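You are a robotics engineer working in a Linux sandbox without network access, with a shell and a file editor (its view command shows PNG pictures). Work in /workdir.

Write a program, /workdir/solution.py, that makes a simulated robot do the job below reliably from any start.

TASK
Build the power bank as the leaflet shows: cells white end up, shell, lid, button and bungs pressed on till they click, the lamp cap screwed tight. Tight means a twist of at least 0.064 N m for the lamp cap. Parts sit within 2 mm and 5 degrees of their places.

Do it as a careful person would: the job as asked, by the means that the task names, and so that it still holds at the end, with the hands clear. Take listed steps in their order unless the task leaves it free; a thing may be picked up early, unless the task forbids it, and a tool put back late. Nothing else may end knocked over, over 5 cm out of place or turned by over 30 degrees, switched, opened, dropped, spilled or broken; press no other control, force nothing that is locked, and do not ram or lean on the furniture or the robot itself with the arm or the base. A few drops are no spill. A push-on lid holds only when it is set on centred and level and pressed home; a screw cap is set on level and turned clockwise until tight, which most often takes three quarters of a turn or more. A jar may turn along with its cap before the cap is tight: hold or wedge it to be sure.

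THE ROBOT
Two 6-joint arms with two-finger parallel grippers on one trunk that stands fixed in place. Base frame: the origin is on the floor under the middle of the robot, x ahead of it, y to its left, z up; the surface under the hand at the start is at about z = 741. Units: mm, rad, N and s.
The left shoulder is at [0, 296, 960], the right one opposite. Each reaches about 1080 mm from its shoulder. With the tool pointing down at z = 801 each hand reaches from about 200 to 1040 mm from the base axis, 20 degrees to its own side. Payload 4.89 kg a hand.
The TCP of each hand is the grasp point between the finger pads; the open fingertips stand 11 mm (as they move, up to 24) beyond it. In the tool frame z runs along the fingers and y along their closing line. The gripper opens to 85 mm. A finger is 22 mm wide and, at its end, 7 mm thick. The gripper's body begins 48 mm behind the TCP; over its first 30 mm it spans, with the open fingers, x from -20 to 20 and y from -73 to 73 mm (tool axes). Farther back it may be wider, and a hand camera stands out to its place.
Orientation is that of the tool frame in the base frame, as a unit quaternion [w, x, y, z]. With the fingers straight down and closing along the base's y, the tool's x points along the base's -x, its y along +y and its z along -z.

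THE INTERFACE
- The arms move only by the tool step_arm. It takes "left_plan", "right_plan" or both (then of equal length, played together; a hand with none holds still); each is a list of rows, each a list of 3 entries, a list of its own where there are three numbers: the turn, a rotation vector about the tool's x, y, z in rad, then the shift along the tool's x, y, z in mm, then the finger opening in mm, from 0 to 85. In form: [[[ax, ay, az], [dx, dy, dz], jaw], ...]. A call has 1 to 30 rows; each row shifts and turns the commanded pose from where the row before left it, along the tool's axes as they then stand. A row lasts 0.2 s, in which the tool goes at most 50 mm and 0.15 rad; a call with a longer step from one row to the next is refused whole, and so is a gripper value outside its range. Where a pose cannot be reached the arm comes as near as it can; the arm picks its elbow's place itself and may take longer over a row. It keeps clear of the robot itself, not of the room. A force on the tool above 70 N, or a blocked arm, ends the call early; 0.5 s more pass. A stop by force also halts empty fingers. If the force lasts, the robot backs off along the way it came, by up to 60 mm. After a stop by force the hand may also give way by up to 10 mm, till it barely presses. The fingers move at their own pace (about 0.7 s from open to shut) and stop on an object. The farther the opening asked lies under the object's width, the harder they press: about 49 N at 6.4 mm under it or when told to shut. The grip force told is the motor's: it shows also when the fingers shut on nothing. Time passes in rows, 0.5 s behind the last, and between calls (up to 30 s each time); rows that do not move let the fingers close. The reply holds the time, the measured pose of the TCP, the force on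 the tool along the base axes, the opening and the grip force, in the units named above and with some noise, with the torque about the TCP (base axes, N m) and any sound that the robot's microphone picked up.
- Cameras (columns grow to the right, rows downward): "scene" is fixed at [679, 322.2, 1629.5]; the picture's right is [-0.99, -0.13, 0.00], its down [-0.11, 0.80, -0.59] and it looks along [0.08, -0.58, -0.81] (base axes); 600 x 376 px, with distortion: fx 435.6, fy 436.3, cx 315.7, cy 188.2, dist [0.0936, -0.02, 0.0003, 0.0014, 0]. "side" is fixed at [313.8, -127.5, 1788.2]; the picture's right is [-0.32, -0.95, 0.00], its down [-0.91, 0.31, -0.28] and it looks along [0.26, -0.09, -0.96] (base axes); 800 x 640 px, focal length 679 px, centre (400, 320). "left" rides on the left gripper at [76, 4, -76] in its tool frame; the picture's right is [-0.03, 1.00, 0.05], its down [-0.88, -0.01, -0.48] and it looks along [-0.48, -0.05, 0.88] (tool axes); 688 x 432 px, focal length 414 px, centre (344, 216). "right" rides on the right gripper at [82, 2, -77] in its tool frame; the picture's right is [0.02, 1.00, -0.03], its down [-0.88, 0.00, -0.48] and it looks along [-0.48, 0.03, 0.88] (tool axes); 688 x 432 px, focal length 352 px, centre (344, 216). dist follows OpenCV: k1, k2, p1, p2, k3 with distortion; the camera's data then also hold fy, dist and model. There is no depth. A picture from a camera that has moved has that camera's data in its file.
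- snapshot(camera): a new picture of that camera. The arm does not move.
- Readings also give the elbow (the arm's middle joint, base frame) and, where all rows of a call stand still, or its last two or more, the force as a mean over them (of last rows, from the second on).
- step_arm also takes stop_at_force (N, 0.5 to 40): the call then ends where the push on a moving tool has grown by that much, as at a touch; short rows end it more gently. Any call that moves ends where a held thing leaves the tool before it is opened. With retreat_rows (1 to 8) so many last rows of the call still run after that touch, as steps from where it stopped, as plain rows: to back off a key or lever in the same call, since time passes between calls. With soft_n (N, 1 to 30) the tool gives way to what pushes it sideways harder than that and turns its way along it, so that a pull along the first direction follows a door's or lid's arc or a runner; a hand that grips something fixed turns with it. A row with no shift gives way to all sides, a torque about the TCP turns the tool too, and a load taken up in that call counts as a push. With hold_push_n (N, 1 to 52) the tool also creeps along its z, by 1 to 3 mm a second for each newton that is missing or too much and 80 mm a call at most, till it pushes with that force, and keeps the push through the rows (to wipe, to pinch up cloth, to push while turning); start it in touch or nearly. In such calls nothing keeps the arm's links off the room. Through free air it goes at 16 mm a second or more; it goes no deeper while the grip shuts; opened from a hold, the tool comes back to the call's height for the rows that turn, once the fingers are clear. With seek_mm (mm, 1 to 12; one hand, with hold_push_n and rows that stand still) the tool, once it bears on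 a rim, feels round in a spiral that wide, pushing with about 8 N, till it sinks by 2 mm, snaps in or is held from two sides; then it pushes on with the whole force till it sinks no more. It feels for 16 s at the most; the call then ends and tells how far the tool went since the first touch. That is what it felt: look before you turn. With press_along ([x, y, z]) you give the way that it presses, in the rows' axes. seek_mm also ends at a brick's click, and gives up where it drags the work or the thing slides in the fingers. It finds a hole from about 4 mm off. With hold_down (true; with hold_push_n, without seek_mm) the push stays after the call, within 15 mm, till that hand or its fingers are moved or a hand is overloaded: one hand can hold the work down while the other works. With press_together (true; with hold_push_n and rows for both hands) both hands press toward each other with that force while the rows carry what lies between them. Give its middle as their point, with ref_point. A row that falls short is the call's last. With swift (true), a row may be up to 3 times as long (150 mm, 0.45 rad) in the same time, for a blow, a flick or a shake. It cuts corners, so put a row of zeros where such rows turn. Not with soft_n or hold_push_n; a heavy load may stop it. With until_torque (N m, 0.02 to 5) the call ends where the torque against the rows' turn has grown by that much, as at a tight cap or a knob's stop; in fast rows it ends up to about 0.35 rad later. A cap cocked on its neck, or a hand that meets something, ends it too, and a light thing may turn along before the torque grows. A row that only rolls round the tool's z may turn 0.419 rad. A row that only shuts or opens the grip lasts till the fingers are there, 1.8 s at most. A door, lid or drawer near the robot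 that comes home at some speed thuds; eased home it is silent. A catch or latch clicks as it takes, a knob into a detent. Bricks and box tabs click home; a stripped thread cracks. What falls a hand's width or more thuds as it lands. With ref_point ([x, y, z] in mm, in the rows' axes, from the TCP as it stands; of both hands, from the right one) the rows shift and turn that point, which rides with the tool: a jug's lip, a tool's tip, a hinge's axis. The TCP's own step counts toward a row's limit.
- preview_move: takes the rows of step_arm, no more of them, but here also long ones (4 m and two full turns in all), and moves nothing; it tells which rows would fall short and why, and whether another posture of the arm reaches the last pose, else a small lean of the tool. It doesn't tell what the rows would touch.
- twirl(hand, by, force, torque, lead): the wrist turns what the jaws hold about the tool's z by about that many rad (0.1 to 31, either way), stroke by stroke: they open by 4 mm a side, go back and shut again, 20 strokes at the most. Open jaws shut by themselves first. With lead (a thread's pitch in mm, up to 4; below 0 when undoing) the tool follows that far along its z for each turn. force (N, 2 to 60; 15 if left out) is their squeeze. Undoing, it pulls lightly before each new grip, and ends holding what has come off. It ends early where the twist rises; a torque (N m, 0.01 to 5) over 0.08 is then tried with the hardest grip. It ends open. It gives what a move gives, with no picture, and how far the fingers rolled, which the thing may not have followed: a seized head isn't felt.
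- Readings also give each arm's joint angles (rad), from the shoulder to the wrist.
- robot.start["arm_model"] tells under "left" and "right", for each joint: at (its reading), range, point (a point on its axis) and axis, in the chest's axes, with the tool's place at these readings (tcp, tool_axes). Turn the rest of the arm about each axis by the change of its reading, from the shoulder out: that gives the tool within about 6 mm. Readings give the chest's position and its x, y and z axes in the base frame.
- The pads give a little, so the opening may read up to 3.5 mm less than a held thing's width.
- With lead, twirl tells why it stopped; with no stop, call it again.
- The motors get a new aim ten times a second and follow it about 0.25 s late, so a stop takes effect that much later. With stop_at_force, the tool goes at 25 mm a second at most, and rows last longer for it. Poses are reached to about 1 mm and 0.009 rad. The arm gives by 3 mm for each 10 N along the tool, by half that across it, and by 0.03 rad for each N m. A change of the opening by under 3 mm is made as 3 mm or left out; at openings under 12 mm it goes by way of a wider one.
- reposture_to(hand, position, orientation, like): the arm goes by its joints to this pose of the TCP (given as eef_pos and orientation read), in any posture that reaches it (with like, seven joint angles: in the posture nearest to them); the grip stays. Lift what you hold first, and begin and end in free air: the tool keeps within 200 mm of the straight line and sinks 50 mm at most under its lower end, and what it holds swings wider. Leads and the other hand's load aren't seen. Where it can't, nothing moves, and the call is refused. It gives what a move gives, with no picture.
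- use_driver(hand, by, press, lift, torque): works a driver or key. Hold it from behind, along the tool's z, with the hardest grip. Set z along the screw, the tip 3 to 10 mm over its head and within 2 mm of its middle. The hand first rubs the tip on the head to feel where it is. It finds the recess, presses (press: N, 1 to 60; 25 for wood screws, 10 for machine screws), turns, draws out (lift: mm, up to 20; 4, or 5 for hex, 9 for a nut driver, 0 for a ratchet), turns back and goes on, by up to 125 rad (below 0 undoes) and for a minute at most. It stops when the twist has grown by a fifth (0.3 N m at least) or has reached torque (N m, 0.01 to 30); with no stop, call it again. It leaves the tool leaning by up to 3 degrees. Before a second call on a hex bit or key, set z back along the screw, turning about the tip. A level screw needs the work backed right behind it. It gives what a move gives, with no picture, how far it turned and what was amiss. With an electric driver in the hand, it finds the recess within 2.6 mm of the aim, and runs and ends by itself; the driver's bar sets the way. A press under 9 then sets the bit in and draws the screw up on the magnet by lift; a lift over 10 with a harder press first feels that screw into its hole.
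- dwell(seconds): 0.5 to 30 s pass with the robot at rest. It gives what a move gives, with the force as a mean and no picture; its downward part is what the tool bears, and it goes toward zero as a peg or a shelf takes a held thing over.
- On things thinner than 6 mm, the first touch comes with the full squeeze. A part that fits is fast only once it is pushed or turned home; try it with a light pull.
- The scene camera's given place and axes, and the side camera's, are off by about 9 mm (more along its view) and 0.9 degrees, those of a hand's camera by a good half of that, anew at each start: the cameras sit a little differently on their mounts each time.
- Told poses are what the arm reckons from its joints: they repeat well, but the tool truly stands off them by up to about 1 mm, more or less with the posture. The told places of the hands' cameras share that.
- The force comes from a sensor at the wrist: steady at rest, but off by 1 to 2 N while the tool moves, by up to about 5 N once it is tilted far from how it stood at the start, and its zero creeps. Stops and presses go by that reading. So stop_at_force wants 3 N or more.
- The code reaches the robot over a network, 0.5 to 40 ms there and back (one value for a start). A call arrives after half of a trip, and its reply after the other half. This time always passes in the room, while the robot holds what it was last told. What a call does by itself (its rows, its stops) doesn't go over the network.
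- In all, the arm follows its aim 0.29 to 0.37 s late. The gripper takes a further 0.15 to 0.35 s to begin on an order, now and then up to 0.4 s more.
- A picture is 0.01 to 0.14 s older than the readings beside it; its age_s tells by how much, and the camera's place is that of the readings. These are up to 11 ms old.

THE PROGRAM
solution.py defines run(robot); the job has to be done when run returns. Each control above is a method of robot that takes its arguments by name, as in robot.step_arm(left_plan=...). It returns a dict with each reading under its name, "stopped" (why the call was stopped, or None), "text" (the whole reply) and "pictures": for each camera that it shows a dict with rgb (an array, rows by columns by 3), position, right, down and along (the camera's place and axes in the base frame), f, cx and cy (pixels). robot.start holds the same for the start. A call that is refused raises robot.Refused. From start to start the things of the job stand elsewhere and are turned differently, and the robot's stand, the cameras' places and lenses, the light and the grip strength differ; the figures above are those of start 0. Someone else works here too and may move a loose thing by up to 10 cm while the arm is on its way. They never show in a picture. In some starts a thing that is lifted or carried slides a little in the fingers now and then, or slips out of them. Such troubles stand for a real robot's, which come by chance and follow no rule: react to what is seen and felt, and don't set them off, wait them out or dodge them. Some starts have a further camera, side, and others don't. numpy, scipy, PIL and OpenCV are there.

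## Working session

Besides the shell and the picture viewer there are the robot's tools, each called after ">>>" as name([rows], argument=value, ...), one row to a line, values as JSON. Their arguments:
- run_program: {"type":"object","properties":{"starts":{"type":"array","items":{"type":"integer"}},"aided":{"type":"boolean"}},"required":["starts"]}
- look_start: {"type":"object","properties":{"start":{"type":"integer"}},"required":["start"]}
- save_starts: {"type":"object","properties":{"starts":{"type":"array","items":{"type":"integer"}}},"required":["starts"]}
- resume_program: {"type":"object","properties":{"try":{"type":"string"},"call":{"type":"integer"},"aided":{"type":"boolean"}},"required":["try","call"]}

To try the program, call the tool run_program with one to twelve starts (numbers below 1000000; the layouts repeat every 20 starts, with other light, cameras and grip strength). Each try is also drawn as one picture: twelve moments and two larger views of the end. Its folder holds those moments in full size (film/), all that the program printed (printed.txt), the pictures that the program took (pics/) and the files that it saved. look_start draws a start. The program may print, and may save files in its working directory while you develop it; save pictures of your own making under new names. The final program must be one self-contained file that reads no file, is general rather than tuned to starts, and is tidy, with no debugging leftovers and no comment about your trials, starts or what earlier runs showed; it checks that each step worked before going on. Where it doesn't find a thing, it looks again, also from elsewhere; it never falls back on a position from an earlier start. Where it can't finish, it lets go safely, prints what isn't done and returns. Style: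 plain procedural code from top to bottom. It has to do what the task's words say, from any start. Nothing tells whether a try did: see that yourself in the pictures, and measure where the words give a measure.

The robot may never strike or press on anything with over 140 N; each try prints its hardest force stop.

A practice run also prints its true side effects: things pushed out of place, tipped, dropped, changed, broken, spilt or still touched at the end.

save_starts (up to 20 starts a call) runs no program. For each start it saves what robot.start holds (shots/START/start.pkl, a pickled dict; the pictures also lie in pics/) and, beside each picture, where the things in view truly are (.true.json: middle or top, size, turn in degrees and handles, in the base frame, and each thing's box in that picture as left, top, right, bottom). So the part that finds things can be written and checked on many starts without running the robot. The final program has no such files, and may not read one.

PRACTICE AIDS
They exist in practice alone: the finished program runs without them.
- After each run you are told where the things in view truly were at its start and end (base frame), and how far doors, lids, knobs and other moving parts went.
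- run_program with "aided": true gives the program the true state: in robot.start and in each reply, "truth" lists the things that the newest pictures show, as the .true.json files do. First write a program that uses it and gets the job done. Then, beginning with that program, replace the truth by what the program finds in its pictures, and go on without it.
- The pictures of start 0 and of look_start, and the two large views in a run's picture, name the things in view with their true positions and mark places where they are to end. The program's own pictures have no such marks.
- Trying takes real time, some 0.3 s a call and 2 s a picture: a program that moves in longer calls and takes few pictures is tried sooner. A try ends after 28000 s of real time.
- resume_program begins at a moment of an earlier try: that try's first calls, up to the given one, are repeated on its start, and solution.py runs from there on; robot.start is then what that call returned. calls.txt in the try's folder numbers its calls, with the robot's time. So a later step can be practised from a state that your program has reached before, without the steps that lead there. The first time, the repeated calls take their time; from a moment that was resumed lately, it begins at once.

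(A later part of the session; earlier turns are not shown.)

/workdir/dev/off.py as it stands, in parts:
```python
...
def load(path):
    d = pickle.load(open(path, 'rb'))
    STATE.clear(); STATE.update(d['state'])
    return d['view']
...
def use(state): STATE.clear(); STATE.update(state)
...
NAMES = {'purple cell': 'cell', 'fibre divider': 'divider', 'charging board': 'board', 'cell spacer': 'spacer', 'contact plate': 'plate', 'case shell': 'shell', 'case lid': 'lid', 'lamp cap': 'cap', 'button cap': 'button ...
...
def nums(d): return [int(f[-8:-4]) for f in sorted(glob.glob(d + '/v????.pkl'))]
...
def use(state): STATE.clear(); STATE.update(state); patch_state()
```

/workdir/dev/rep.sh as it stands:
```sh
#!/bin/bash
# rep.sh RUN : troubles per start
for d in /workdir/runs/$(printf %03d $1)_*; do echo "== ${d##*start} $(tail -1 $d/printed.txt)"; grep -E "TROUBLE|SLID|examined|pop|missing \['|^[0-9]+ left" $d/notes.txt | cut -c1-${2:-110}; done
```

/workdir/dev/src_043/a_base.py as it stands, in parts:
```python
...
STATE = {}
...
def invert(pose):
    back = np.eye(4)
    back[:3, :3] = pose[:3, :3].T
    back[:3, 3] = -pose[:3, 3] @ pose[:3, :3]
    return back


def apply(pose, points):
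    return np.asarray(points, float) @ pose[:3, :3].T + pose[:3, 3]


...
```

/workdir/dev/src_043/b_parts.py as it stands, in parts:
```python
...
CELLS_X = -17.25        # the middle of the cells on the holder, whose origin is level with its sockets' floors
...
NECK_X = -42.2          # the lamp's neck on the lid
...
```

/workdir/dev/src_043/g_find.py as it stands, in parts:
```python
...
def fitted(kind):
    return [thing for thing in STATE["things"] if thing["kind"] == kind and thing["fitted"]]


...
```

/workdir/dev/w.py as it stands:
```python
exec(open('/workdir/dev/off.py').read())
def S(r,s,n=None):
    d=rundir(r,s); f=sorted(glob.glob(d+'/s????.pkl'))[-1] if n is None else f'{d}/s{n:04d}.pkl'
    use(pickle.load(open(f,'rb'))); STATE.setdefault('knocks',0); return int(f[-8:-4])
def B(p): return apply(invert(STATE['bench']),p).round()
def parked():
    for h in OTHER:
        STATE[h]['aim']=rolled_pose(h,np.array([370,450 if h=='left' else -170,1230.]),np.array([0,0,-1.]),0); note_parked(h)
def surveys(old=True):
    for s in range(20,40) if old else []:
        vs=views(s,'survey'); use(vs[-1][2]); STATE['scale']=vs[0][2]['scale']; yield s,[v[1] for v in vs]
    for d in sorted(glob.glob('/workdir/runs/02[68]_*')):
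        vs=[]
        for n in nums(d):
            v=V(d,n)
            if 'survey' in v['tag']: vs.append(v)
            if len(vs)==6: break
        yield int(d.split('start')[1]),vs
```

>>> run_program(starts=[117,123,128,132,133,135,138,139,140,154,156,141], aided=true)

```text
start 117: the program ran to its end; ended at 1372 s after 766 calls; force stops 0; side effects: none; picture: runs/044_start117/film.png
truly, at the start (base frame, mm): purple cell middle [513.0, 94.0, 769.0], turned -7.0 degrees; purple cell middle [736.0, -2.0, 769.0], turned 97.0 degrees; purple cell middle [569.0, 60.0, 769.0], turned 109.0 degrees; purple cell middle [665.0, -16.0, 773.0], turned -121.0 degrees; purple cell middle [615.0, -36.0, 773.0], turned 65.0 degrees; purple cell middle [651.0, -51.0, 773.0], turned 82.0 degrees; purple cell middle [457.0, -216.0, 769.0], turned -94.0 degrees; purple cell middle [489.0, -258.0, 769.0], turned 70.0 degrees; fibre divider middle [775.0, -146.0, 771.0], turned -82.0 degrees; charging board middle [780.0, -186.0, 776.0], turned -82.0 degrees; cell spacer middle [744.0, -298.0, 757.0], turned 89.0 degrees; contact plate middle [842.0, -24.0, 743.0], turned -12.0 degrees; case shell middle [830.0, -594.0, 764.0], turned -55.0 degrees; case lid middle [694.0, -494.0, 747.0], turned -83.0 degrees; lamp cap middle [498.0, -344.0, 746.0], turned -63.0 degrees; button cap middle [558.0, -347.0, 743.0], turned -117.0 degrees
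truly, at the end (base frame, mm): purple cell middle [622.0, -274.0, 780.0], turned 43.0 degrees; purple cell middle [650.0, -254.0, 780.0], turned 27.0 degrees; purple cell middle [647.0, -278.0, 780.0], turned 119.0 degrees; purple cell middle [631.0, -228.0, 780.0], turned -71.0 degrees; purple cell middle [627.0, -251.0, 780.0], turned 116.0 degrees; purple cell middle [654.0, -232.0, 780.0], turned 13.0 degrees; purple cell middle [658.0, -209.0, 780.0], turned -118.0 degrees; purple cell middle [634.0, -205.0, 780.0], turned 76.0 degrees; fibre divider middle [632.0, -291.0, 779.0], turned -100.0 degrees; charging board middle [628.0, -311.0, 784.0], turned -100.0 degrees; cell spacer middle [640.0, -241.0, 810.0], turned 80.0 degrees; contact plate middle [641.0, -242.0, 817.0], turned 81.0 degrees; case shell middle [638.0, -257.0, 787.0], turned 81.0 degrees; case lid middle [638.0, -257.0, 827.0], turned -100.0 degrees; lamp cap middle [644.0, -219.0, 837.0], turned -93.0 degrees; button cap middle [637.0, -262.0, 835.0], turned -105.0 degrees
the cell slipped out of the fingers
the power bank is built

start 123: the program ran to its end; ended at 1227 s after 690 calls; force stops 0; side effects: none; picture: runs/044_start123/film.png
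truly, at the start (base frame, mm): purple cell middle [615.0, 6.0, 768.0], turned -133.0 degrees; purple cell middle [713.0, 159.0, 772.0], turned -131.0 degrees; purple cell middle [688.0, 109.0, 772.0], turned -10.0 degrees; purple cell middle [726.0, 123.0, 772.0], turned 142.0 degrees; purple cell middle [702.0, 73.0, 772.0], turned 138.0 degrees; purple cell middle [739.0, 87.0, 772.0], turned -111.0 degrees; purple cell middle [715.0, 37.0, 772.0], turned 68.0 degrees; purple cell middle [858.0, -101.0, 768.0], turned -61.0 degrees; fibre divider middle [858.0, 32.0, 770.0], turned -101.0 degrees; charging board middle [850.0, -9.0, 776.0], turned -101.0 degrees; cell spacer middle [912.0, -158.0, 755.0], turned 103.0 degrees; contact plate middle [875.0, 169.0, 742.0], turned 16.0 degrees; case shell middle [842.0, -465.0, 763.0], turned 84.0 degrees; case lid middle [609.0, -198.0, 745.0], turned -70.0 degrees; lamp cap middle [760.0, -399.0, 744.0], turned 153.0 degrees; button cap middle [864.0, -201.0, 742.0], turned -84.0 degrees
truly, at the end (base frame, mm): purple cell middle [771.0, -121.0, 779.0], turned -162.0 degrees; purple cell middle [771.0, -145.0, 779.0], turned 140.0 degrees; purple cell middle [772.0, -169.0, 779.0], turned -98.0 degrees; purple cell middle [747.0, -169.0, 779.0], turned -157.0 degrees; purple cell middle [773.0, -193.0, 779.0], turned 64.0 degrees; purple cell middle [747.0, -145.0, 779.0], turned -79.0 degrees; purple cell middle [748.0, -193.0, 779.0], turned 99.0 degrees; purple cell middle [747.0, -122.0, 779.0], turned -60.0 degrees; fibre divider middle [761.0, -209.0, 778.0], turned -89.0 degrees; charging board middle [761.0, -230.0, 783.0], turned -89.0 degrees; cell spacer middle [760.0, -157.0, 811.0], turned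 -89.0 degrees; contact plate middle [759.0, -158.0, 817.0], turned -88.0 degrees; case shell middle [760.0, -174.0, 787.0], turned 91.0 degrees; case lid middle [760.0, -174.0, 827.0], turned -89.0 degrees; lamp cap middle [759.0, -134.0, 838.0], turned 145.0 degrees; button cap middle [760.0, -179.0, 836.0], turned -139.0 degrees
the power bank is built

start 128: the program ran to its end; ended at 1378 s after 762 calls; force stops 0; side effects: none; picture: runs/044_start128/film.png
truly, at the start (base frame, mm): purple cell middle [492.0, 132.0, 769.0], turned -62.0 degrees; purple cell middle [727.0, 173.0, 773.0], turned -170.0 degrees; purple cell middle [687.0, 136.0, 773.0], turned 14.0 degrees; purple cell middle [727.0, 136.0, 773.0], turned -81.0 degrees; purple cell middle [687.0, 99.0, 773.0], turned -151.0 degrees; purple cell middle [726.0, 98.0, 773.0], turned 125.0 degrees; purple cell middle [668.0, -6.0, 769.0], turned -156.0 degrees; purple cell middle [671.0, -143.0, 769.0], turned -123.0 degrees; fibre divider middle [850.0, 47.0, 772.0], turned -113.0 degrees; charging board middle [834.0, 9.0, 777.0], turned -113.0 degrees; cell spacer middle [846.0, -138.0, 756.0], turned 95.0 degrees; contact plate middle [831.0, 161.0, 744.0], turned 166.0 degrees; case shell middle [938.0, -462.0, 765.0], turned 121.0 degrees; case lid middle [769.0, -329.0, 747.0], turned -171.0 degrees; lamp cap middle [655.0, -320.0, 746.0], turned 13.0 degrees; button cap middle [597.0, -186.0, 744.0], turned -101.0 degrees
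truly, at the end (base frame, mm): purple cell middle [770.0, -102.0, 781.0], turned -105.0 degrees; purple cell middle [771.0, -126.0, 781.0], turned 116.0 degrees; purple cell middle [746.0, -172.0, 781.0], turned 60.0 degrees; purple cell middle [746.0, -149.0, 781.0], turned -36.0 degrees; purple cell middle [771.0, -172.0, 781.0], turned 135.0 degrees; purple cell middle [770.0, -149.0, 781.0], turned 51.0 degrees; purple cell middle [746.0, -126.0, 781.0], turned -95.0 degrees; purple cell middle [745.0, -103.0, 781.0], turned -122.0 degrees; fibre divider middle [759.0, -190.0, 779.0], turned -89.0 degrees; charging board middle [759.0, -206.0, 784.0], turned -89.0 degrees; cell spacer middle [758.0, -137.0, 811.0], turned 91.0 degrees; contact plate middle [758.0, -137.0, 818.0], turned 91.0 degrees; case shell middle [759.0, -154.0, 788.0], turned -89.0 degrees; case lid middle [759.0, -154.0, 828.0], turned -89.0 degrees; lamp cap middle [758.0, -115.0, 838.0], turned -93.0 degrees; button cap middle [759.0, -159.0, 836.0], turned -91.0 degrees
the power bank is built

start 132: the program ran to its end; ended at 1315 s after 702 calls; force stops 0; side effects: none; picture: runs/044_start132/film.png
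truly, at the start (base frame, mm): purple cell middle [535.0, 304.0, 768.0], turned -86.0 degrees; purple cell middle [667.0, 212.0, 772.0], turned -154.0 degrees; purple cell middle [615.0, 195.0, 772.0], turned 65.0 degrees; purple cell middle [651.0, 178.0, 772.0], turned -90.0 degrees; purple cell middle [599.0, 160.0, 772.0], turned -54.0 degrees; purple cell middle [635.0, 143.0, 772.0], turned -135.0 degrees; purple cell middle [633.0, -82.0, 768.0], turned -30.0 degrees; purple cell middle [788.0, 77.0, 768.0], turned 114.0 degrees; fibre divider middle [765.0, 165.0, 770.0], turned -66.0 degrees; charging board middle [782.0, 127.0, 775.0], turned -66.0 degrees; cell spacer middle [831.0, -25.0, 755.0], turned -77.0 degrees; contact plate middle [612.0, 13.0, 742.0], turned -12.0 degrees; case shell middle [863.0, -176.0, 763.0], turned 90.0 degrees; case lid middle [482.0, -150.0, 745.0], turned 66.0 degrees; lamp cap middle [759.0, -109.0, 744.0], turned -175.0 degrees; button cap middle [752.0, -226.0, 742.0], turned 70.0 degrees
truly, at the end (base frame, mm): purple cell middle [686.0, 37.0, 779.0], turned -105.0 degrees; purple cell middle [700.0, -33.0, 779.0], turned -83.0 degrees; purple cell middle [720.0, -5.0, 779.0], turned -14.0 degrees; purple cell middle [696.0, -10.0, 779.0], turned -21.0 degrees; purple cell middle [716.0, 19.0, 779.0], turned -133.0 degrees; purple cell middle [691.0, 13.0, 779.0], turned -66.0 degrees; purple cell middle [711.0, 42.0, 779.0], turned -33.0 degrees; purple cell middle [725.0, -28.0, 779.0], turned 90.0 degrees; fibre divider middle [716.0, -48.0, 778.0], turned -79.0 degrees; charging board middle [719.0, -66.0, 783.0], turned 101.0 degrees; cell spacer middle [705.0, 4.0, 810.0], turned -79.0 degrees; contact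 plate middle [705.0, 4.0, 817.0], turned 101.0 degrees; case shell middle [709.0, -12.0, 786.0], turned 101.0 degrees; case lid middle [709.0, -12.0, 827.0], turned -79.0 degrees; lamp cap middle [701.0, 27.0, 838.0], turned 12.0 degrees; button cap middle [710.0, -17.0, 835.0], turned 90.0 degrees
the lid slipped out of the fingers
the power bank is built

start 133: the program ran to its end; ended at 1320 s after 730 calls; force stops 0; side effects: none; picture: runs/044_start133/film.png
truly, at the start (base frame, mm): purple cell middle [563.0, 159.0, 784.0], turned -113.0 degrees; purple cell middle [694.0, 278.0, 788.0], turned 154.0 degrees; purple cell middle [666.0, 222.0, 788.0], turned -88.0 degrees; purple cell middle [709.0, 237.0, 788.0], turned 28.0 degrees; purple cell middle [681.0, 181.0, 788.0], turned 132.0 degrees; purple cell middle [724.0, 197.0, 788.0], turned -99.0 degrees; purple cell middle [696.0, 141.0, 788.0], turned -103.0 degrees; purple cell middle [858.0, 111.0, 784.0], turned 76.0 degrees; fibre divider middle [800.0, 222.0, 787.0], turned -71.0 degrees; charging board middle [816.0, 178.0, 793.0], turned -71.0 degrees; cell spacer middle [872.0, 368.0, 758.0], turned -177.0 degrees; contact plate middle [909.0, -5.0, 765.0], turned -53.0 degrees; case shell middle [1078.0, -283.0, 779.0], turned -144.0 degrees; case lid middle [901.0, -337.0, 758.0], turned -101.0 degrees; lamp cap middle [930.0, -155.0, 757.0], turned 45.0 degrees; button cap middle [740.0, -88.0, 754.0], turned -153.0 degrees
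truly, at the end (base frame, mm): purple cell middle [753.0, 51.0, 797.0], turned -131.0 degrees; purple cell middle [792.0, 5.0, 797.0], turned 77.0 degrees; purple cell middle [780.0, 57.0, 797.0], turned -135.0 degrees; purple cell middle [798.0, -22.0, 797.0], turned -34.0 degrees; purple cell middle [759.0, 24.0, 797.0], turned 175.0 degrees; purple cell middle [771.0, -28.0, 797.0], turned -42.0 degrees; purple cell middle [786.0, 31.0, 797.0], turned -165.0 degrees; purple cell middle [765.0, -2.0, 797.0], turned 149.0 degrees; fibre divider middle [788.0, -42.0, 795.0], turned -77.0 degrees; charging board middle [793.0, -65.0, 801.0], turned -77.0 degrees; cell spacer middle [775.0, 14.0, 832.0], turned -77.0 degrees; contact plate middle [776.0, 14.0, 840.0], turned 103.0 degrees; case shell middle [779.0, -4.0, 805.0], turned -77.0 degrees; case lid middle [779.0, -4.0, 851.0], turned -77.0 degrees; lamp cap middle [769.0, 40.0, 863.0], turned 165.0 degrees; button cap middle [781.0, -9.0, 860.0], turned -149.0 degrees
the power bank is built

start 135: the program ran to its end; ended at 1238 s after 661 calls; force stops 0; side effects: none; picture: runs/044_start135/film.png
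truly, at the start (base frame, mm): purple cell middle [541.0, 180.0, 777.0], turned 104.0 degrees; purple cell middle [656.0, 197.0, 777.0], turned -166.0 degrees; purple cell middle [614.0, 102.0, 781.0], turned 154.0 degrees; purple cell middle [657.0, 101.0, 781.0], turned -54.0 degrees; purple cell middle [613.0, 61.0, 781.0], turned 93.0 degrees; purple cell middle [656.0, 60.0, 781.0], turned 63.0 degrees; purple cell middle [619.0, -90.0, 777.0], turned -7.0 degrees; purple cell middle [869.0, -66.0, 777.0], turned 164.0 degrees; fibre divider middle [838.0, 178.0, 780.0], turned -75.0 degrees; charging board middle [849.0, 135.0, 785.0], turned -75.0 degrees; cell spacer middle [752.0, 275.0, 752.0], turned 37.0 degrees; contact plate middle [904.0, -16.0, 759.0], turned -57.0 degrees; case shell middle [967.0, -274.0, 785.0], turned -35.0 degrees; case lid middle [797.0, -184.0, 753.0], turned 57.0 degrees; lamp cap middle [824.0, -287.0, 752.0], turned 67.0 degrees; button cap middle [939.0, -119.0, 749.0], turned -163.0 degrees
truly, at the end (base frame, mm): purple cell middle [741.0, 8.0, 789.0], turned 159.0 degrees; purple cell middle [777.0, -37.0, 789.0], turned 131.0 degrees; purple cell middle [772.0, -12.0, 789.0], turned 90.0 degrees; purple cell middle [766.0, 13.0, 789.0], turned -117.0 degrees; purple cell middle [751.0, -42.0, 789.0], turned 164.0 degrees; purple cell middle [746.0, -17.0, 789.0], turned 135.0 degrees; purple cell middle [762.0, 38.0, 789.0], turned -10.0 degrees; purple cell middle [736.0, 33.0, 789.0], turned 176.0 degrees; fibre divider middle [768.0, -58.0, 788.0], turned -78.0 degrees; charging board middle [771.0, -74.0, 794.0], turned -78.0 degrees; cell spacer middle [756.0, -2.0, 823.0], turned 101.0 degrees; contact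 plate middle [757.0, -2.0, 830.0], turned 102.0 degrees; case shell middle [760.0, -20.0, 797.0], turned -78.0 degrees; case lid middle [760.0, -20.0, 841.0], turned -78.0 degrees; lamp cap middle [751.0, 22.0, 852.0], turned -32.0 degrees; button cap middle [761.0, -25.0, 850.0], turned -149.0 degrees
the power bank is built

start 138: the program ran to its end; ended at 1203 s after 675 calls; force stops 0; side effects: none; picture: runs/044_start138/film.png
truly, at the start (base frame, mm): purple cell middle [530.0, -33.0, 781.0], turned 159.0 degrees; purple cell middle [770.0, 16.0, 785.0], turned 106.0 degrees; purple cell middle [723.0, -20.0, 785.0], turned 151.0 degrees; purple cell middle [765.0, -24.0, 785.0], turned -73.0 degrees; purple cell middle [718.0, -60.0, 785.0], turned 73.0 degrees; purple cell middle [761.0, -65.0, 785.0], turned -126.0 degrees; purple cell middle [714.0, -101.0, 785.0], turned -93.0 degrees; purple cell middle [653.0, -107.0, 781.0], turned -78.0 degrees; fibre divider middle [840.0, -95.0, 784.0], turned -99.0 degrees; charging board middle [833.0, -140.0, 789.0], turned -99.0 degrees; cell spacer middle [825.0, -295.0, 767.0], turned 85.0 degrees; contact plate middle [854.0, -20.0, 753.0], turned -34.0 degrees; case shell middle [790.0, -625.0, 776.0], turned 70.0 degrees; case lid middle [797.0, -454.0, 757.0], turned -103.0 degrees; lamp cap middle [901.0, -527.0, 756.0], turned -81.0 degrees; button cap middle [468.0, -359.0, 753.0], turned -71.0 degrees
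truly, at the end (base frame, mm): purple cell middle [752.0, -216.0, 793.0], turned 115.0 degrees; purple cell middle [721.0, -236.0, 793.0], turned 155.0 degrees; purple cell middle [743.0, -266.0, 793.0], turned 80.0 degrees; purple cell middle [748.0, -241.0, 793.0], turned -144.0 degrees; purple cell middle [712.0, -286.0, 793.0], turned 122.0 degrees; purple cell middle [717.0, -261.0, 793.0], turned -63.0 degrees; purple cell middle [738.0, -291.0, 793.0], turned -163.0 degrees; purple cell middle [727.0, -211.0, 793.0], turned -91.0 degrees; fibre divider middle [721.0, -307.0, 792.0], turned -101.0 degrees; charging board middle [719.0, -322.0, 797.0], turned -101.0 degrees; cell spacer middle [732.0, -251.0, 827.0], turned 80.0 degrees; contact plate middle [732.0, -251.0, 834.0], turned -100.0 degrees; case shell middle [729.0, -268.0, 801.0], turned -101.0 degrees; case lid middle [729.0, -268.0, 845.0], turned -101.0 degrees; lamp cap middle [737.0, -226.0, 856.0], turned -179.0 degrees; button cap middle [728.0, -273.0, 853.0], turned -51.0 degrees
the plate is no longer between the fingers
the power bank is built

start 139: the program ran to its end; ended at 1148 s after 610 calls; force stops 0; side effects: none; picture: runs/044_start139/film.png
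truly, at the start (base frame, mm): purple cell middle [725.0, 8.0, 774.0], turned -38.0 degrees; purple cell middle [613.0, -54.0, 779.0], turned -51.0 degrees; purple cell middle [579.0, -103.0, 779.0], turned 52.0 degrees; purple cell middle [622.0, -95.0, 779.0], turned -143.0 degrees; purple cell middle [587.0, -144.0, 779.0], turned 141.0 degrees; purple cell middle [630.0, -136.0, 779.0], turned -133.0 degrees; purple cell middle [533.0, -336.0, 774.0], turned 170.0 degrees; purple cell middle [651.0, -495.0, 774.0], turned 72.0 degrees; fibre divider middle [776.0, -142.0, 777.0], turned -62.0 degrees; charging board middle [798.0, -182.0, 783.0], turned -62.0 degrees; cell spacer middle [933.0, -113.0, 749.0], turned -47.0 degrees; contact plate middle [815.0, -399.0, 755.0], turned 76.0 degrees; case shell middle [815.0, -704.0, 769.0], turned 46.0 degrees; case lid middle [460.0, -411.0, 749.0], turned -138.0 degrees; lamp cap middle [626.0, -288.0, 748.0], turned 83.0 degrees; button cap middle [687.0, -533.0, 746.0], turned -58.0 degrees
truly, at the end (base frame, mm): purple cell middle [682.0, -297.0, 787.0], turned 9.0 degrees; purple cell middle [708.0, -304.0, 787.0], turned -139.0 degrees; purple cell middle [671.0, -348.0, 787.0], turned 85.0 degrees; purple cell middle [676.0, -322.0, 787.0], turned -111.0 degrees; purple cell middle [697.0, -355.0, 787.0], turned 68.0 degrees; purple cell middle [702.0, -329.0, 787.0], turned 154.0 degrees; purple cell middle [714.0, -278.0, 787.0], turned 157.0 degrees; purple cell middle [688.0, -272.0, 787.0], turned 89.0 degrees; fibre divider middle [679.0, -368.0, 785.0], turned 77.0 degrees; charging board middle [674.0, -390.0, 791.0], turned 77.0 degrees; cell spacer middle [692.0, -313.0, 821.0], turned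 77.0 degrees; contact plate middle [692.0, -312.0, 828.0], turned 77.0 degrees; case shell middle [688.0, -331.0, 795.0], turned 77.0 degrees; case lid middle [688.0, -331.0, 839.0], turned -103.0 degrees; lamp cap middle [698.0, -288.0, 851.0], turned -141.0 degrees; button cap middle [687.0, -336.0, 848.0], turned -40.0 degrees
the plate slipped out of the fingers
the power bank is built

start 140: the program ran to its end; ended at 1196 s after 673 calls; force stops 0; side effects: none; picture: runs/044_start140/film.png
truly, at the start (base frame, mm): purple cell middle [566.0, 39.0, 771.0], turned -180.0 degrees; purple cell middle [801.0, 46.0, 771.0], turned -39.0 degrees; purple cell middle [592.0, -69.0, 775.0], turned 75.0 degrees; purple cell middle [772.0, -109.0, 771.0], turned 72.0 degrees; purple cell middle [585.0, -105.0, 775.0], turned 30.0 degrees; purple cell middle [623.0, -113.0, 775.0], turned -60.0 degrees; purple cell middle [677.0, -108.0, 771.0], turned 151.0 degrees; purple cell middle [713.0, -169.0, 771.0], turned 116.0 degrees; fibre divider middle [855.0, -117.0, 774.0], turned -82.0 degrees; charging board middle [860.0, -157.0, 779.0], turned -82.0 degrees; cell spacer middle [939.0, 24.0, 749.0], turned -150.0 degrees; contact plate middle [805.0, -255.0, 757.0], turned -111.0 degrees; case shell middle [773.0, -500.0, 767.0], turned -93.0 degrees; case lid middle [671.0, -510.0, 749.0], turned -80.0 degrees; lamp cap middle [674.0, -616.0, 748.0], turned -78.0 degrees; button cap middle [666.0, -659.0, 746.0], turned -118.0 degrees
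truly, at the end (base frame, mm): purple cell middle [728.0, -242.0, 783.0], turned 141.0 degrees; purple cell middle [721.0, -287.0, 783.0], turned -123.0 degrees; purple cell middle [717.0, -310.0, 783.0], turned 6.0 degrees; purple cell middle [700.0, -261.0, 783.0], turned 137.0 degrees; purple cell middle [693.0, -306.0, 783.0], turned 81.0 degrees; purple cell middle [724.0, -265.0, 783.0], turned -130.0 degrees; purple cell middle [704.0, -238.0, 783.0], turned 142.0 degrees; purple cell middle [696.0, -283.0, 783.0], turned -178.0 degrees; fibre divider middle [702.0, -323.0, 781.0], turned -99.0 degrees; charging board middle [700.0, -339.0, 786.0], turned -99.0 degrees; cell spacer middle [710.0, -274.0, 813.0], turned 81.0 degrees; contact plate middle [711.0, -275.0, 819.0], turned -99.0 degrees; case shell middle [708.0, -290.0, 789.0], turned -99.0 degrees; case lid middle [708.0, -290.0, 829.0], turned -99.0 degrees; lamp cap middle [714.0, -252.0, 839.0], turned -134.0 degrees; button cap middle [707.0, -295.0, 837.0], turned -23.0 degrees
the power bank is built

start 154: the program ran to its end; ended at 1201 s after 641 calls; force stops 0; side effects: none; picture: runs/044_start154/film.png
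truly, at the start (base frame, mm): purple cell middle [506.0, -43.0, 781.0], turned -19.0 degrees; purple cell middle [696.0, 41.0, 785.0], turned 97.0 degrees; purple cell middle [649.0, 8.0, 785.0], turned -153.0 degrees; purple cell middle [690.0, 2.0, 785.0], turned 63.0 degrees; purple cell middle [643.0, -31.0, 785.0], turned 108.0 degrees; purple cell middle [684.0, -37.0, 785.0], turned 41.0 degrees; purple cell middle [638.0, -70.0, 785.0], turned -119.0 degrees; purple cell middle [576.0, -282.0, 781.0], turned 89.0 degrees; fibre divider middle [815.0, -174.0, 784.0], turned -121.0 degrees; charging board middle [793.0, -211.0, 789.0], turned -121.0 degrees; cell spacer middle [832.0, -1.0, 757.0], turned -94.0 degrees; contact plate middle [788.0, -328.0, 764.0], turned -81.0 degrees; case shell middle [779.0, -570.0, 776.0], turned -12.0 degrees; case lid middle [642.0, -537.0, 758.0], turned -96.0 degrees; lamp cap middle [526.0, -420.0, 757.0], turned -85.0 degrees; button cap middle [561.0, -446.0, 754.0], turned 93.0 degrees
truly, at the end (base frame, mm): purple cell middle [690.0, -225.0, 793.0], turned -62.0 degrees; purple cell middle [660.0, -244.0, 793.0], turned 145.0 degrees; purple cell middle [679.0, -274.0, 793.0], turned 120.0 degrees; purple cell middle [685.0, -250.0, 793.0], turned -23.0 degrees; purple cell middle [650.0, -293.0, 793.0], turned 157.0 degrees; purple cell middle [655.0, -269.0, 793.0], turned 105.0 degrees; purple cell middle [674.0, -298.0, 793.0], turned 177.0 degrees; purple cell middle [665.0, -221.0, 793.0], turned 92.0 degrees; fibre divider middle [658.0, -311.0, 792.0], turned -102.0 degrees; charging board middle [655.0, -331.0, 797.0], turned -102.0 degrees; cell spacer middle [670.0, -259.0, 825.0], turned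 -101.0 degrees; contact plate middle [669.0, -258.0, 832.0], turned 79.0 degrees; case shell middle [666.0, -276.0, 800.0], turned 78.0 degrees; case lid middle [666.0, -276.0, 842.0], turned -102.0 degrees; lamp cap middle [674.0, -236.0, 853.0], turned 77.0 degrees; button cap middle [665.0, -281.0, 851.0], turned 114.0 degrees
the power bank is built

start 156: the program ran to its end; ended at 1340 s after 719 calls; force stops 0; side effects: none; picture: runs/044_start156/film.png
truly, at the start (base frame, mm): purple cell middle [585.0, 81.0, 768.0], turned 88.0 degrees; purple cell middle [669.0, 216.0, 772.0], turned -74.0 degrees; purple cell middle [634.0, 170.0, 772.0], turned -2.0 degrees; purple cell middle [675.0, 177.0, 772.0], turned 59.0 degrees; purple cell middle [640.0, 131.0, 772.0], turned 46.0 degrees; purple cell middle [682.0, 138.0, 772.0], turned -15.0 degrees; purple cell middle [647.0, 92.0, 772.0], turned 138.0 degrees; purple cell middle [913.0, -144.0, 768.0], turned -81.0 degrees; fibre divider middle [857.0, 87.0, 771.0], turned -74.0 degrees; charging board middle [868.0, 46.0, 776.0], turned -74.0 degrees; cell spacer middle [848.0, -54.0, 755.0], turned 106.0 degrees; contact plate middle [836.0, 179.0, 741.0], turned -101.0 degrees; case shell middle [989.0, -366.0, 763.0], turned 158.0 degrees; case lid middle [828.0, -261.0, 745.0], turned -78.0 degrees; lamp cap middle [650.0, -180.0, 744.0], turned 119.0 degrees; button cap middle [923.0, -278.0, 741.0], turned 89.0 degrees
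truly, at the end (base frame, mm): purple cell middle [745.0, -12.0, 780.0], turned 82.0 degrees; purple cell middle [774.0, -32.0, 780.0], turned -156.0 degrees; purple cell middle [749.0, -37.0, 780.0], turned 52.0 degrees; purple cell middle [752.0, -61.0, 780.0], turned 113.0 degrees; purple cell middle [757.0, -86.0, 780.0], turned 85.0 degrees; purple cell middle [778.0, -57.0, 780.0], turned -82.0 degrees; purple cell middle [782.0, -82.0, 780.0], turned 72.0 degrees; purple cell middle [771.0, -8.0, 780.0], turned -88.0 degrees; fibre divider middle [772.0, -101.0, 779.0], turned -81.0 degrees; charging board middle [774.0, -117.0, 784.0], turned -81.0 degrees; cell spacer middle [763.0, -47.0, 812.0], turned 98.0 degrees; contact plate middle [763.0, -47.0, 819.0], turned 98.0 degrees; case shell middle [766.0, -64.0, 788.0], turned -81.0 degrees; case lid middle [766.0, -64.0, 830.0], turned -81.0 degrees; lamp cap middle [760.0, -23.0, 841.0], turned 85.0 degrees; button cap middle [767.0, -69.0, 838.0], turned 109.0 degrees
the spacer could not be reached, as the fingers met something
the power bank is built

start 141: the program ran to its end; ended at 1585 s after 824 calls; force stops 0; side effects: none; picture: runs/044_start141/film.png
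truly, at the start (base frame, mm): purple cell middle [625.0, 54.0, 781.0], turned -103.0 degrees; purple cell middle [854.0, -33.0, 781.0], turned -28.0 degrees; purple cell middle [734.0, -16.0, 785.0], turned -18.0 degrees; purple cell middle [778.0, -26.0, 785.0], turned -121.0 degrees; purple cell middle [724.0, -59.0, 785.0], turned 6.0 degrees; purple cell middle [768.0, -69.0, 785.0], turned -63.0 degrees; purple cell middle [638.0, -153.0, 781.0], turned -92.0 degrees; purple cell middle [710.0, -167.0, 781.0], turned 79.0 degrees; fibre divider middle [892.0, -131.0, 784.0], turned -106.0 degrees; charging board middle [879.0, -176.0, 790.0], turned -106.0 degrees; cell spacer middle [942.0, -21.0, 754.0], turned 114.0 degrees; contact plate middle [842.0, -282.0, 762.0], turned -98.0 degrees; case shell middle [834.0, -431.0, 775.0], turned -88.0 degrees; case lid middle [747.0, -608.0, 755.0], turned 67.0 degrees; lamp cap middle [648.0, -389.0, 754.0], turned 43.0 degrees; button cap middle [503.0, -506.0, 751.0], turned -89.0 degrees
truly, at the end (base frame, mm): purple cell middle [750.0, -226.0, 794.0], turned -129.0 degrees; purple cell middle [777.0, -230.0, 794.0], turned -53.0 degrees; purple cell middle [735.0, -305.0, 794.0], turned 32.0 degrees; purple cell middle [772.0, -257.0, 794.0], turned 169.0 degrees; purple cell middle [763.0, -311.0, 794.0], turned -65.0 degrees; purple cell middle [740.0, -279.0, 794.0], turned 1.0 degrees; purple cell middle [745.0, -252.0, 794.0], turned -26.0 degrees; purple cell middle [767.0, -283.0, 794.0], turned 9.0 degrees; fibre divider middle [746.0, -325.0, 792.0], turned -100.0 degrees; charging board middle [742.0, -345.0, 798.0], turned -100.0 degrees; cell spacer middle [756.0, -268.0, 829.0], turned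 80.0 degrees; contact plate middle [756.0, -269.0, 837.0], turned -100.0 degrees; case shell middle [753.0, -286.0, 802.0], turned -100.0 degrees; case lid middle [753.0, -286.0, 848.0], turned -100.0 degrees; lamp cap middle [761.0, -241.0, 860.0], turned -156.0 degrees; button cap middle [752.0, -292.0, 857.0], turned -54.0 degrees
the bung is no longer between the fingers
the power bank is built
```

```bash
cd /workdir/dev; cat tr.py; ./rep.sh 44 120 | grep -v -E "examined [a-z]* 0\.[1-4]|^[0-9]+ left"; python3 - <<'E'
exec(open('/workdir/dev/w.py').read())
for d in sorted(glob.glob('/workdir/runs/044_*')):
    out={}
    for n in nums(d):
        p=pickle.load(open(f'{d}/v{n:04d}.pkl','rb')); k=sum(t['fitted'] for t in p['state']['things'])
        if k>=10 and p['truth']:
            t={NAMES.get(t['name']):t['tilt'] for t in p['truth']}
            if 'board' in t and 'divider' in t: out[k]=(t['divider'],t['board'])
    print(d[-3:],' '.join(f'{a}/{b}' for a,b in out.values()))
E
```

```text
# tr.py run start [from] : truth heights of the assembly at each picture
exec(open('/workdir/dev/w.py').read())
d=rundir(int(sys.argv[1]),sys.argv[2]); last=None
for n in nums(d):
    D=pickle.load(open(f'{d}/v{n:04d}.pkl','rb')); use(D['state'])
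    if not D['truth'] or 'bench' not in STATE or len(fitted('cell'))<8 or n<int((sys.argv[3:]or[0])[0]): continue
    out={}; cz=[]
    for t in D['truth']:
        p=apply(invert(STATE['bench']),t['centre'])
        if abs(p[0])<80 and abs(p[1])<30:
            if t['name']=='purple cell': cz.append(p[2])
            elif t['name'] in ('case shell','case lid','cell spacer','lamp cap','button cap'): out[NAMES[t['name']]]='%d..%d'%tuple(t['foot_top_z'])
    if cz: out['cells']='%.1f'%np.mean(cz)
    key={k:v for k,v in out.items() if last is None or last.get(k)!=v}
    if key: print(n,D['tag'].split('/')[1],*[f'{k} {v}' for k,v in key.items()])
    last={**(last or {}),**out}
== 117 the power bank is built
54 TROUBLE the cell slipped out of the fingers stopped in row 5 (right hand): the held thing left the tool; the commande
70 examined cell 0.85 0.85 [-300.4 -119.4    7.8] 90.19
251 in hand 0.37 0.4 [ 0.  -0.1  2.3 -0. ] SLID
304 examined cell 0.68 0.94 [ -80.1 -199.9    0. ] 0.1
304 examined cell 0.5 0.94 [ -80.1 -200.     0. ] 0.19
462 in hand 0.6 0.88 [ 0.  -0.5 -2.3  0. ] SLID
694 press 34 [-0.5, 1.3, 34.2] [ 0.   0.  -1.2] ['snap', 'pop']
695 press 3 [1.1, -0.5, 2.1] [0.4 0.3 0.4] ['snap', 'pop', 'snap']
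== 123 the power bank is built
459 in hand 0.61 0.55 [ 0.  -0.6  2.3  0. ] SLID
== 128 the power bank is built
505 in hand 0.6 0.62 [ 0.   0.  -3.7 -0. ] SLID
== 132 the power bank is built
420 in hand 0.98 1.0 [-0.5  0.2 -1.7 -0. ] SLID
475 TROUBLE the lid slipped out of the fingers stopped in row 6 (right hand): the held thing left the tool; the commande
491 examined lid 0.82 0.88 [  86. -238.   -2.] 0.36
== 133 the power bank is built
== 135 the power bank is built
== 138 the power bank is built
365 TROUBLE the plate is no longer between the fingers None None
380 examined plate 0.62 0.83 [-300.6  129.9   -0.1] 0.32
== 139 the power bank is built
360 TROUBLE the plate slipped out of the fingers stopped in row 6 (right hand): the held thing left the tool; the comman
376 examined plate 0.88 0.92 [-18.4  -0.2  82.8] 0.18
== 140 the power bank is built
== 141 the power bank is built
138 in hand 0.53 0.55 [ 0.  -0.1  2.3 -0. ] SLID
670 TROUBLE the bung is no longer between the fingers None None
686 examined bung 0.87 0.75 [ -77.6 -251.3    5.6] 88.04
782 examined bung 0.87 0.91 [-132.1 -236.5    0.3] 2.52
== 154 the power bank is built
242 in hand 0.72 0.41 [ 0.   0.2  7.7 -0. ] SLID
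== 156 the power bank is built
393 TROUBLE the spacer could not be reached, as the fingers met something None None
408 examined spacer 0.96 0.9 [ -40.  -168.5    0.3] 0.1
408 examined spacer 0.5 0.9 [ -40.  -168.5    0.3] 0.11
117 0/4 0/4 0/4 0/4 0/4 0/4 4/4 4/4 4/4
123 0/1 0/1 0/1 0/1 0/1 0/1 4/4 4/4 4/4
128 0/1 0/1 0/1 0/0 0/0 0/0 0/0 0/0 0/0
132 0/4 0/4 0/4 0/4 0/4 0/4 2/4 2/4 2/4
133 0/4 0/4 0/4 0/4 0/4 0/4 4/4 4/4 4/4
135 0/4 0/4 0/4 0/4 0/4 0/4 0/4 0/4 0/4
138 2/4 2/4 2/4 2/4 2/4 2/4 4/4 4/4 0/4
139 0/4 0/4 0/4 0/4 0/4 0/4 4/4 4/4 4/4
140 2/4 2/4 2/4 2/4 2/4 2/4 3/4 3/4 3/4
141 2/4 2/4 2/4 2/4 2/4 2/4 3/4 3/4 3/0
154 4/1 4/1 4/1 4/0 4/0 4/0 4/0 4/0 4/0
156 0/4 0/4 0/4 0/4 0/4 0/4 0/4 0/4 0/4
```

```bash
cd /workdir/dev; cat > fin.py <<'E'
# fin.py RUN : end state against nominal places, from the last truth
exec(open('/workdir/dev/w.py').read())
for d in sorted(glob.glob(f'/workdir/runs/{int(sys.argv[1]):03d}_*')):
    for n in nums(d)[::-1]:
        p=pickle.load(open(f'{d}/v{n:04d}.pkl','rb'))
        if p['truth'] and len(p['truth'])>=16: break
    use(p['state']); s=STATE['scale']; T={}
    for t in p['truth']: T.setdefault(NAMES.get(t['name']),[]).append(t)
    H=fitted('holder')[0]['pose'].copy()
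    loc=lambda k:apply(invert(H),[t['centre'] for t in T[k]]).mean(0)
    o=(loc('shell')+loc('lid')+2*(loc('cell')-[CELLS_X*s,0,0]))/4; o[2]=loc('cell')[2]-32.5*s
    nom=dict(divider=(38,0,31),board=(56,0,36.5),spacer=(CELLS_X,0,65),plate=(CELLS_X,0,72),shell=(0,0,40),lid=(0,0,82.5),button=(4.7,0,90.8),cap=(NECK_X,0,93.5))
    print(d[-3:],round(s,2),*[f"{k} {(loc(k)-o-np.array(v)*s).round(1)[[0,2]]}" for k,v in nom.items()])
E
python3 fin.py 44; cat ../start0/pics/000_scene.true.json 2>/dev/null | head -40; ls ../start0/pics
```

```text
117 0.93 divider [-0.9  0.4] board [2.7 0.3] spacer [-0.2 -0.2] plate [0.6 0.3] shell [-0.1  0. ] lid [-0.1  0.5] button [0.6 0.8] cap [0.7 0.3]
123 0.96 divider [-1.2  0.4] board [2.5 0.2] spacer [-0.3  0.8] plate [0.7 0.1] shell [0.2 0.8] lid [0.2 0.1] button [0.7 1.1] cap [0.6 0.5]
128 0.93 divider [ 0.7 -0.6] board [-0.1 -0.7] spacer [-0.6 -0.4] plate [-0.6  0.1] shell [ 0.3 -0. ] lid [0.3 0.3] button [0.9 0.5] cap [ 0.7 -0. ]
132 0.96 divider [0.5 0.4] board [1.5 0.2] spacer [ 0.1 -0.1] plate [0.1 0.3] shell [ 0.1 -0.2] lid [0.1 0.2] button [0.7 0.3] cap [0.6 0.7]
133 1.08 divider [-1.8 -0.4] board [ 2.4 -0.3] spacer [ 0.3 -0. ] plate [0.5 0.5] shell [ 0.1 -0.1] lid [0.1 0.1] button [0.4 0.2] cap [0.4 0.3]
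135 1.02 divider [0.3 0.5] board [-1.9  0.9] spacer [-0.4  0.7] plate [-0.2  0.6] shell [0.4 0.3] lid [0.4 0.8] button [0.6 1.3] cap [0.6 0.6]
138 1.02 divider [1.  0.5] board [-2.3 -0.1] spacer [0.2 0.9] plate [0.2 0.8] shell [-0.1  0.4] lid [-0.1  1.1] button [0.2 0.6] cap [0.1 0.8]
139 1.05 divider [-1.5 -0.4] board [ 2.2 -0.2] spacer [-0.2  0. ] plate [-1.2 -0.3] shell [0.2 0.2] lid [ 0.2 -0.3] button [0.4 0. ] cap [0.1 0.2]
140 0.92 divider [-1.5 -0.6] board [-2.  -0.7] spacer [-0.  -0.1] plate [ 0.8 -0.5] shell [ 0.1 -0.9] lid [ 0.1 -0.2] button [0.9 0.1] cap [ 0.7 -0.4]
141 1.08 divider [-1.6 -0.4] board [-0.7 -0.3] spacer [ 0.3 -0.1] plate [1.3 0.3] shell [-0.1 -0.1] lid [-0.1 -0.1] button [ 0.9 -0. ] cap [-0.2  0.1]
154 0.99 divider [-1.6  0.5] board [0.8 0. ] spacer [-0.4 -0.1] plate [-1.1 -0. ] shell [ 0.1 -0.4] lid [ 0.1 -0.4] button [0.5 0.4] cap [ 0.9 -0.2]
156 0.99 divider [-0.1  0.5] board [-1.8  0. ] spacer [-0.1 -0.2] plate [-0.1 -0.2] shell [0.1 0.6] lid [0.1 0.4] button [0.5 0.2] cap [0.5 0.5]
000_left.json
000_left.png
000_right.json
000_right.png
000_scene.json
000_scene.png
000_side.json
000_side.png
```

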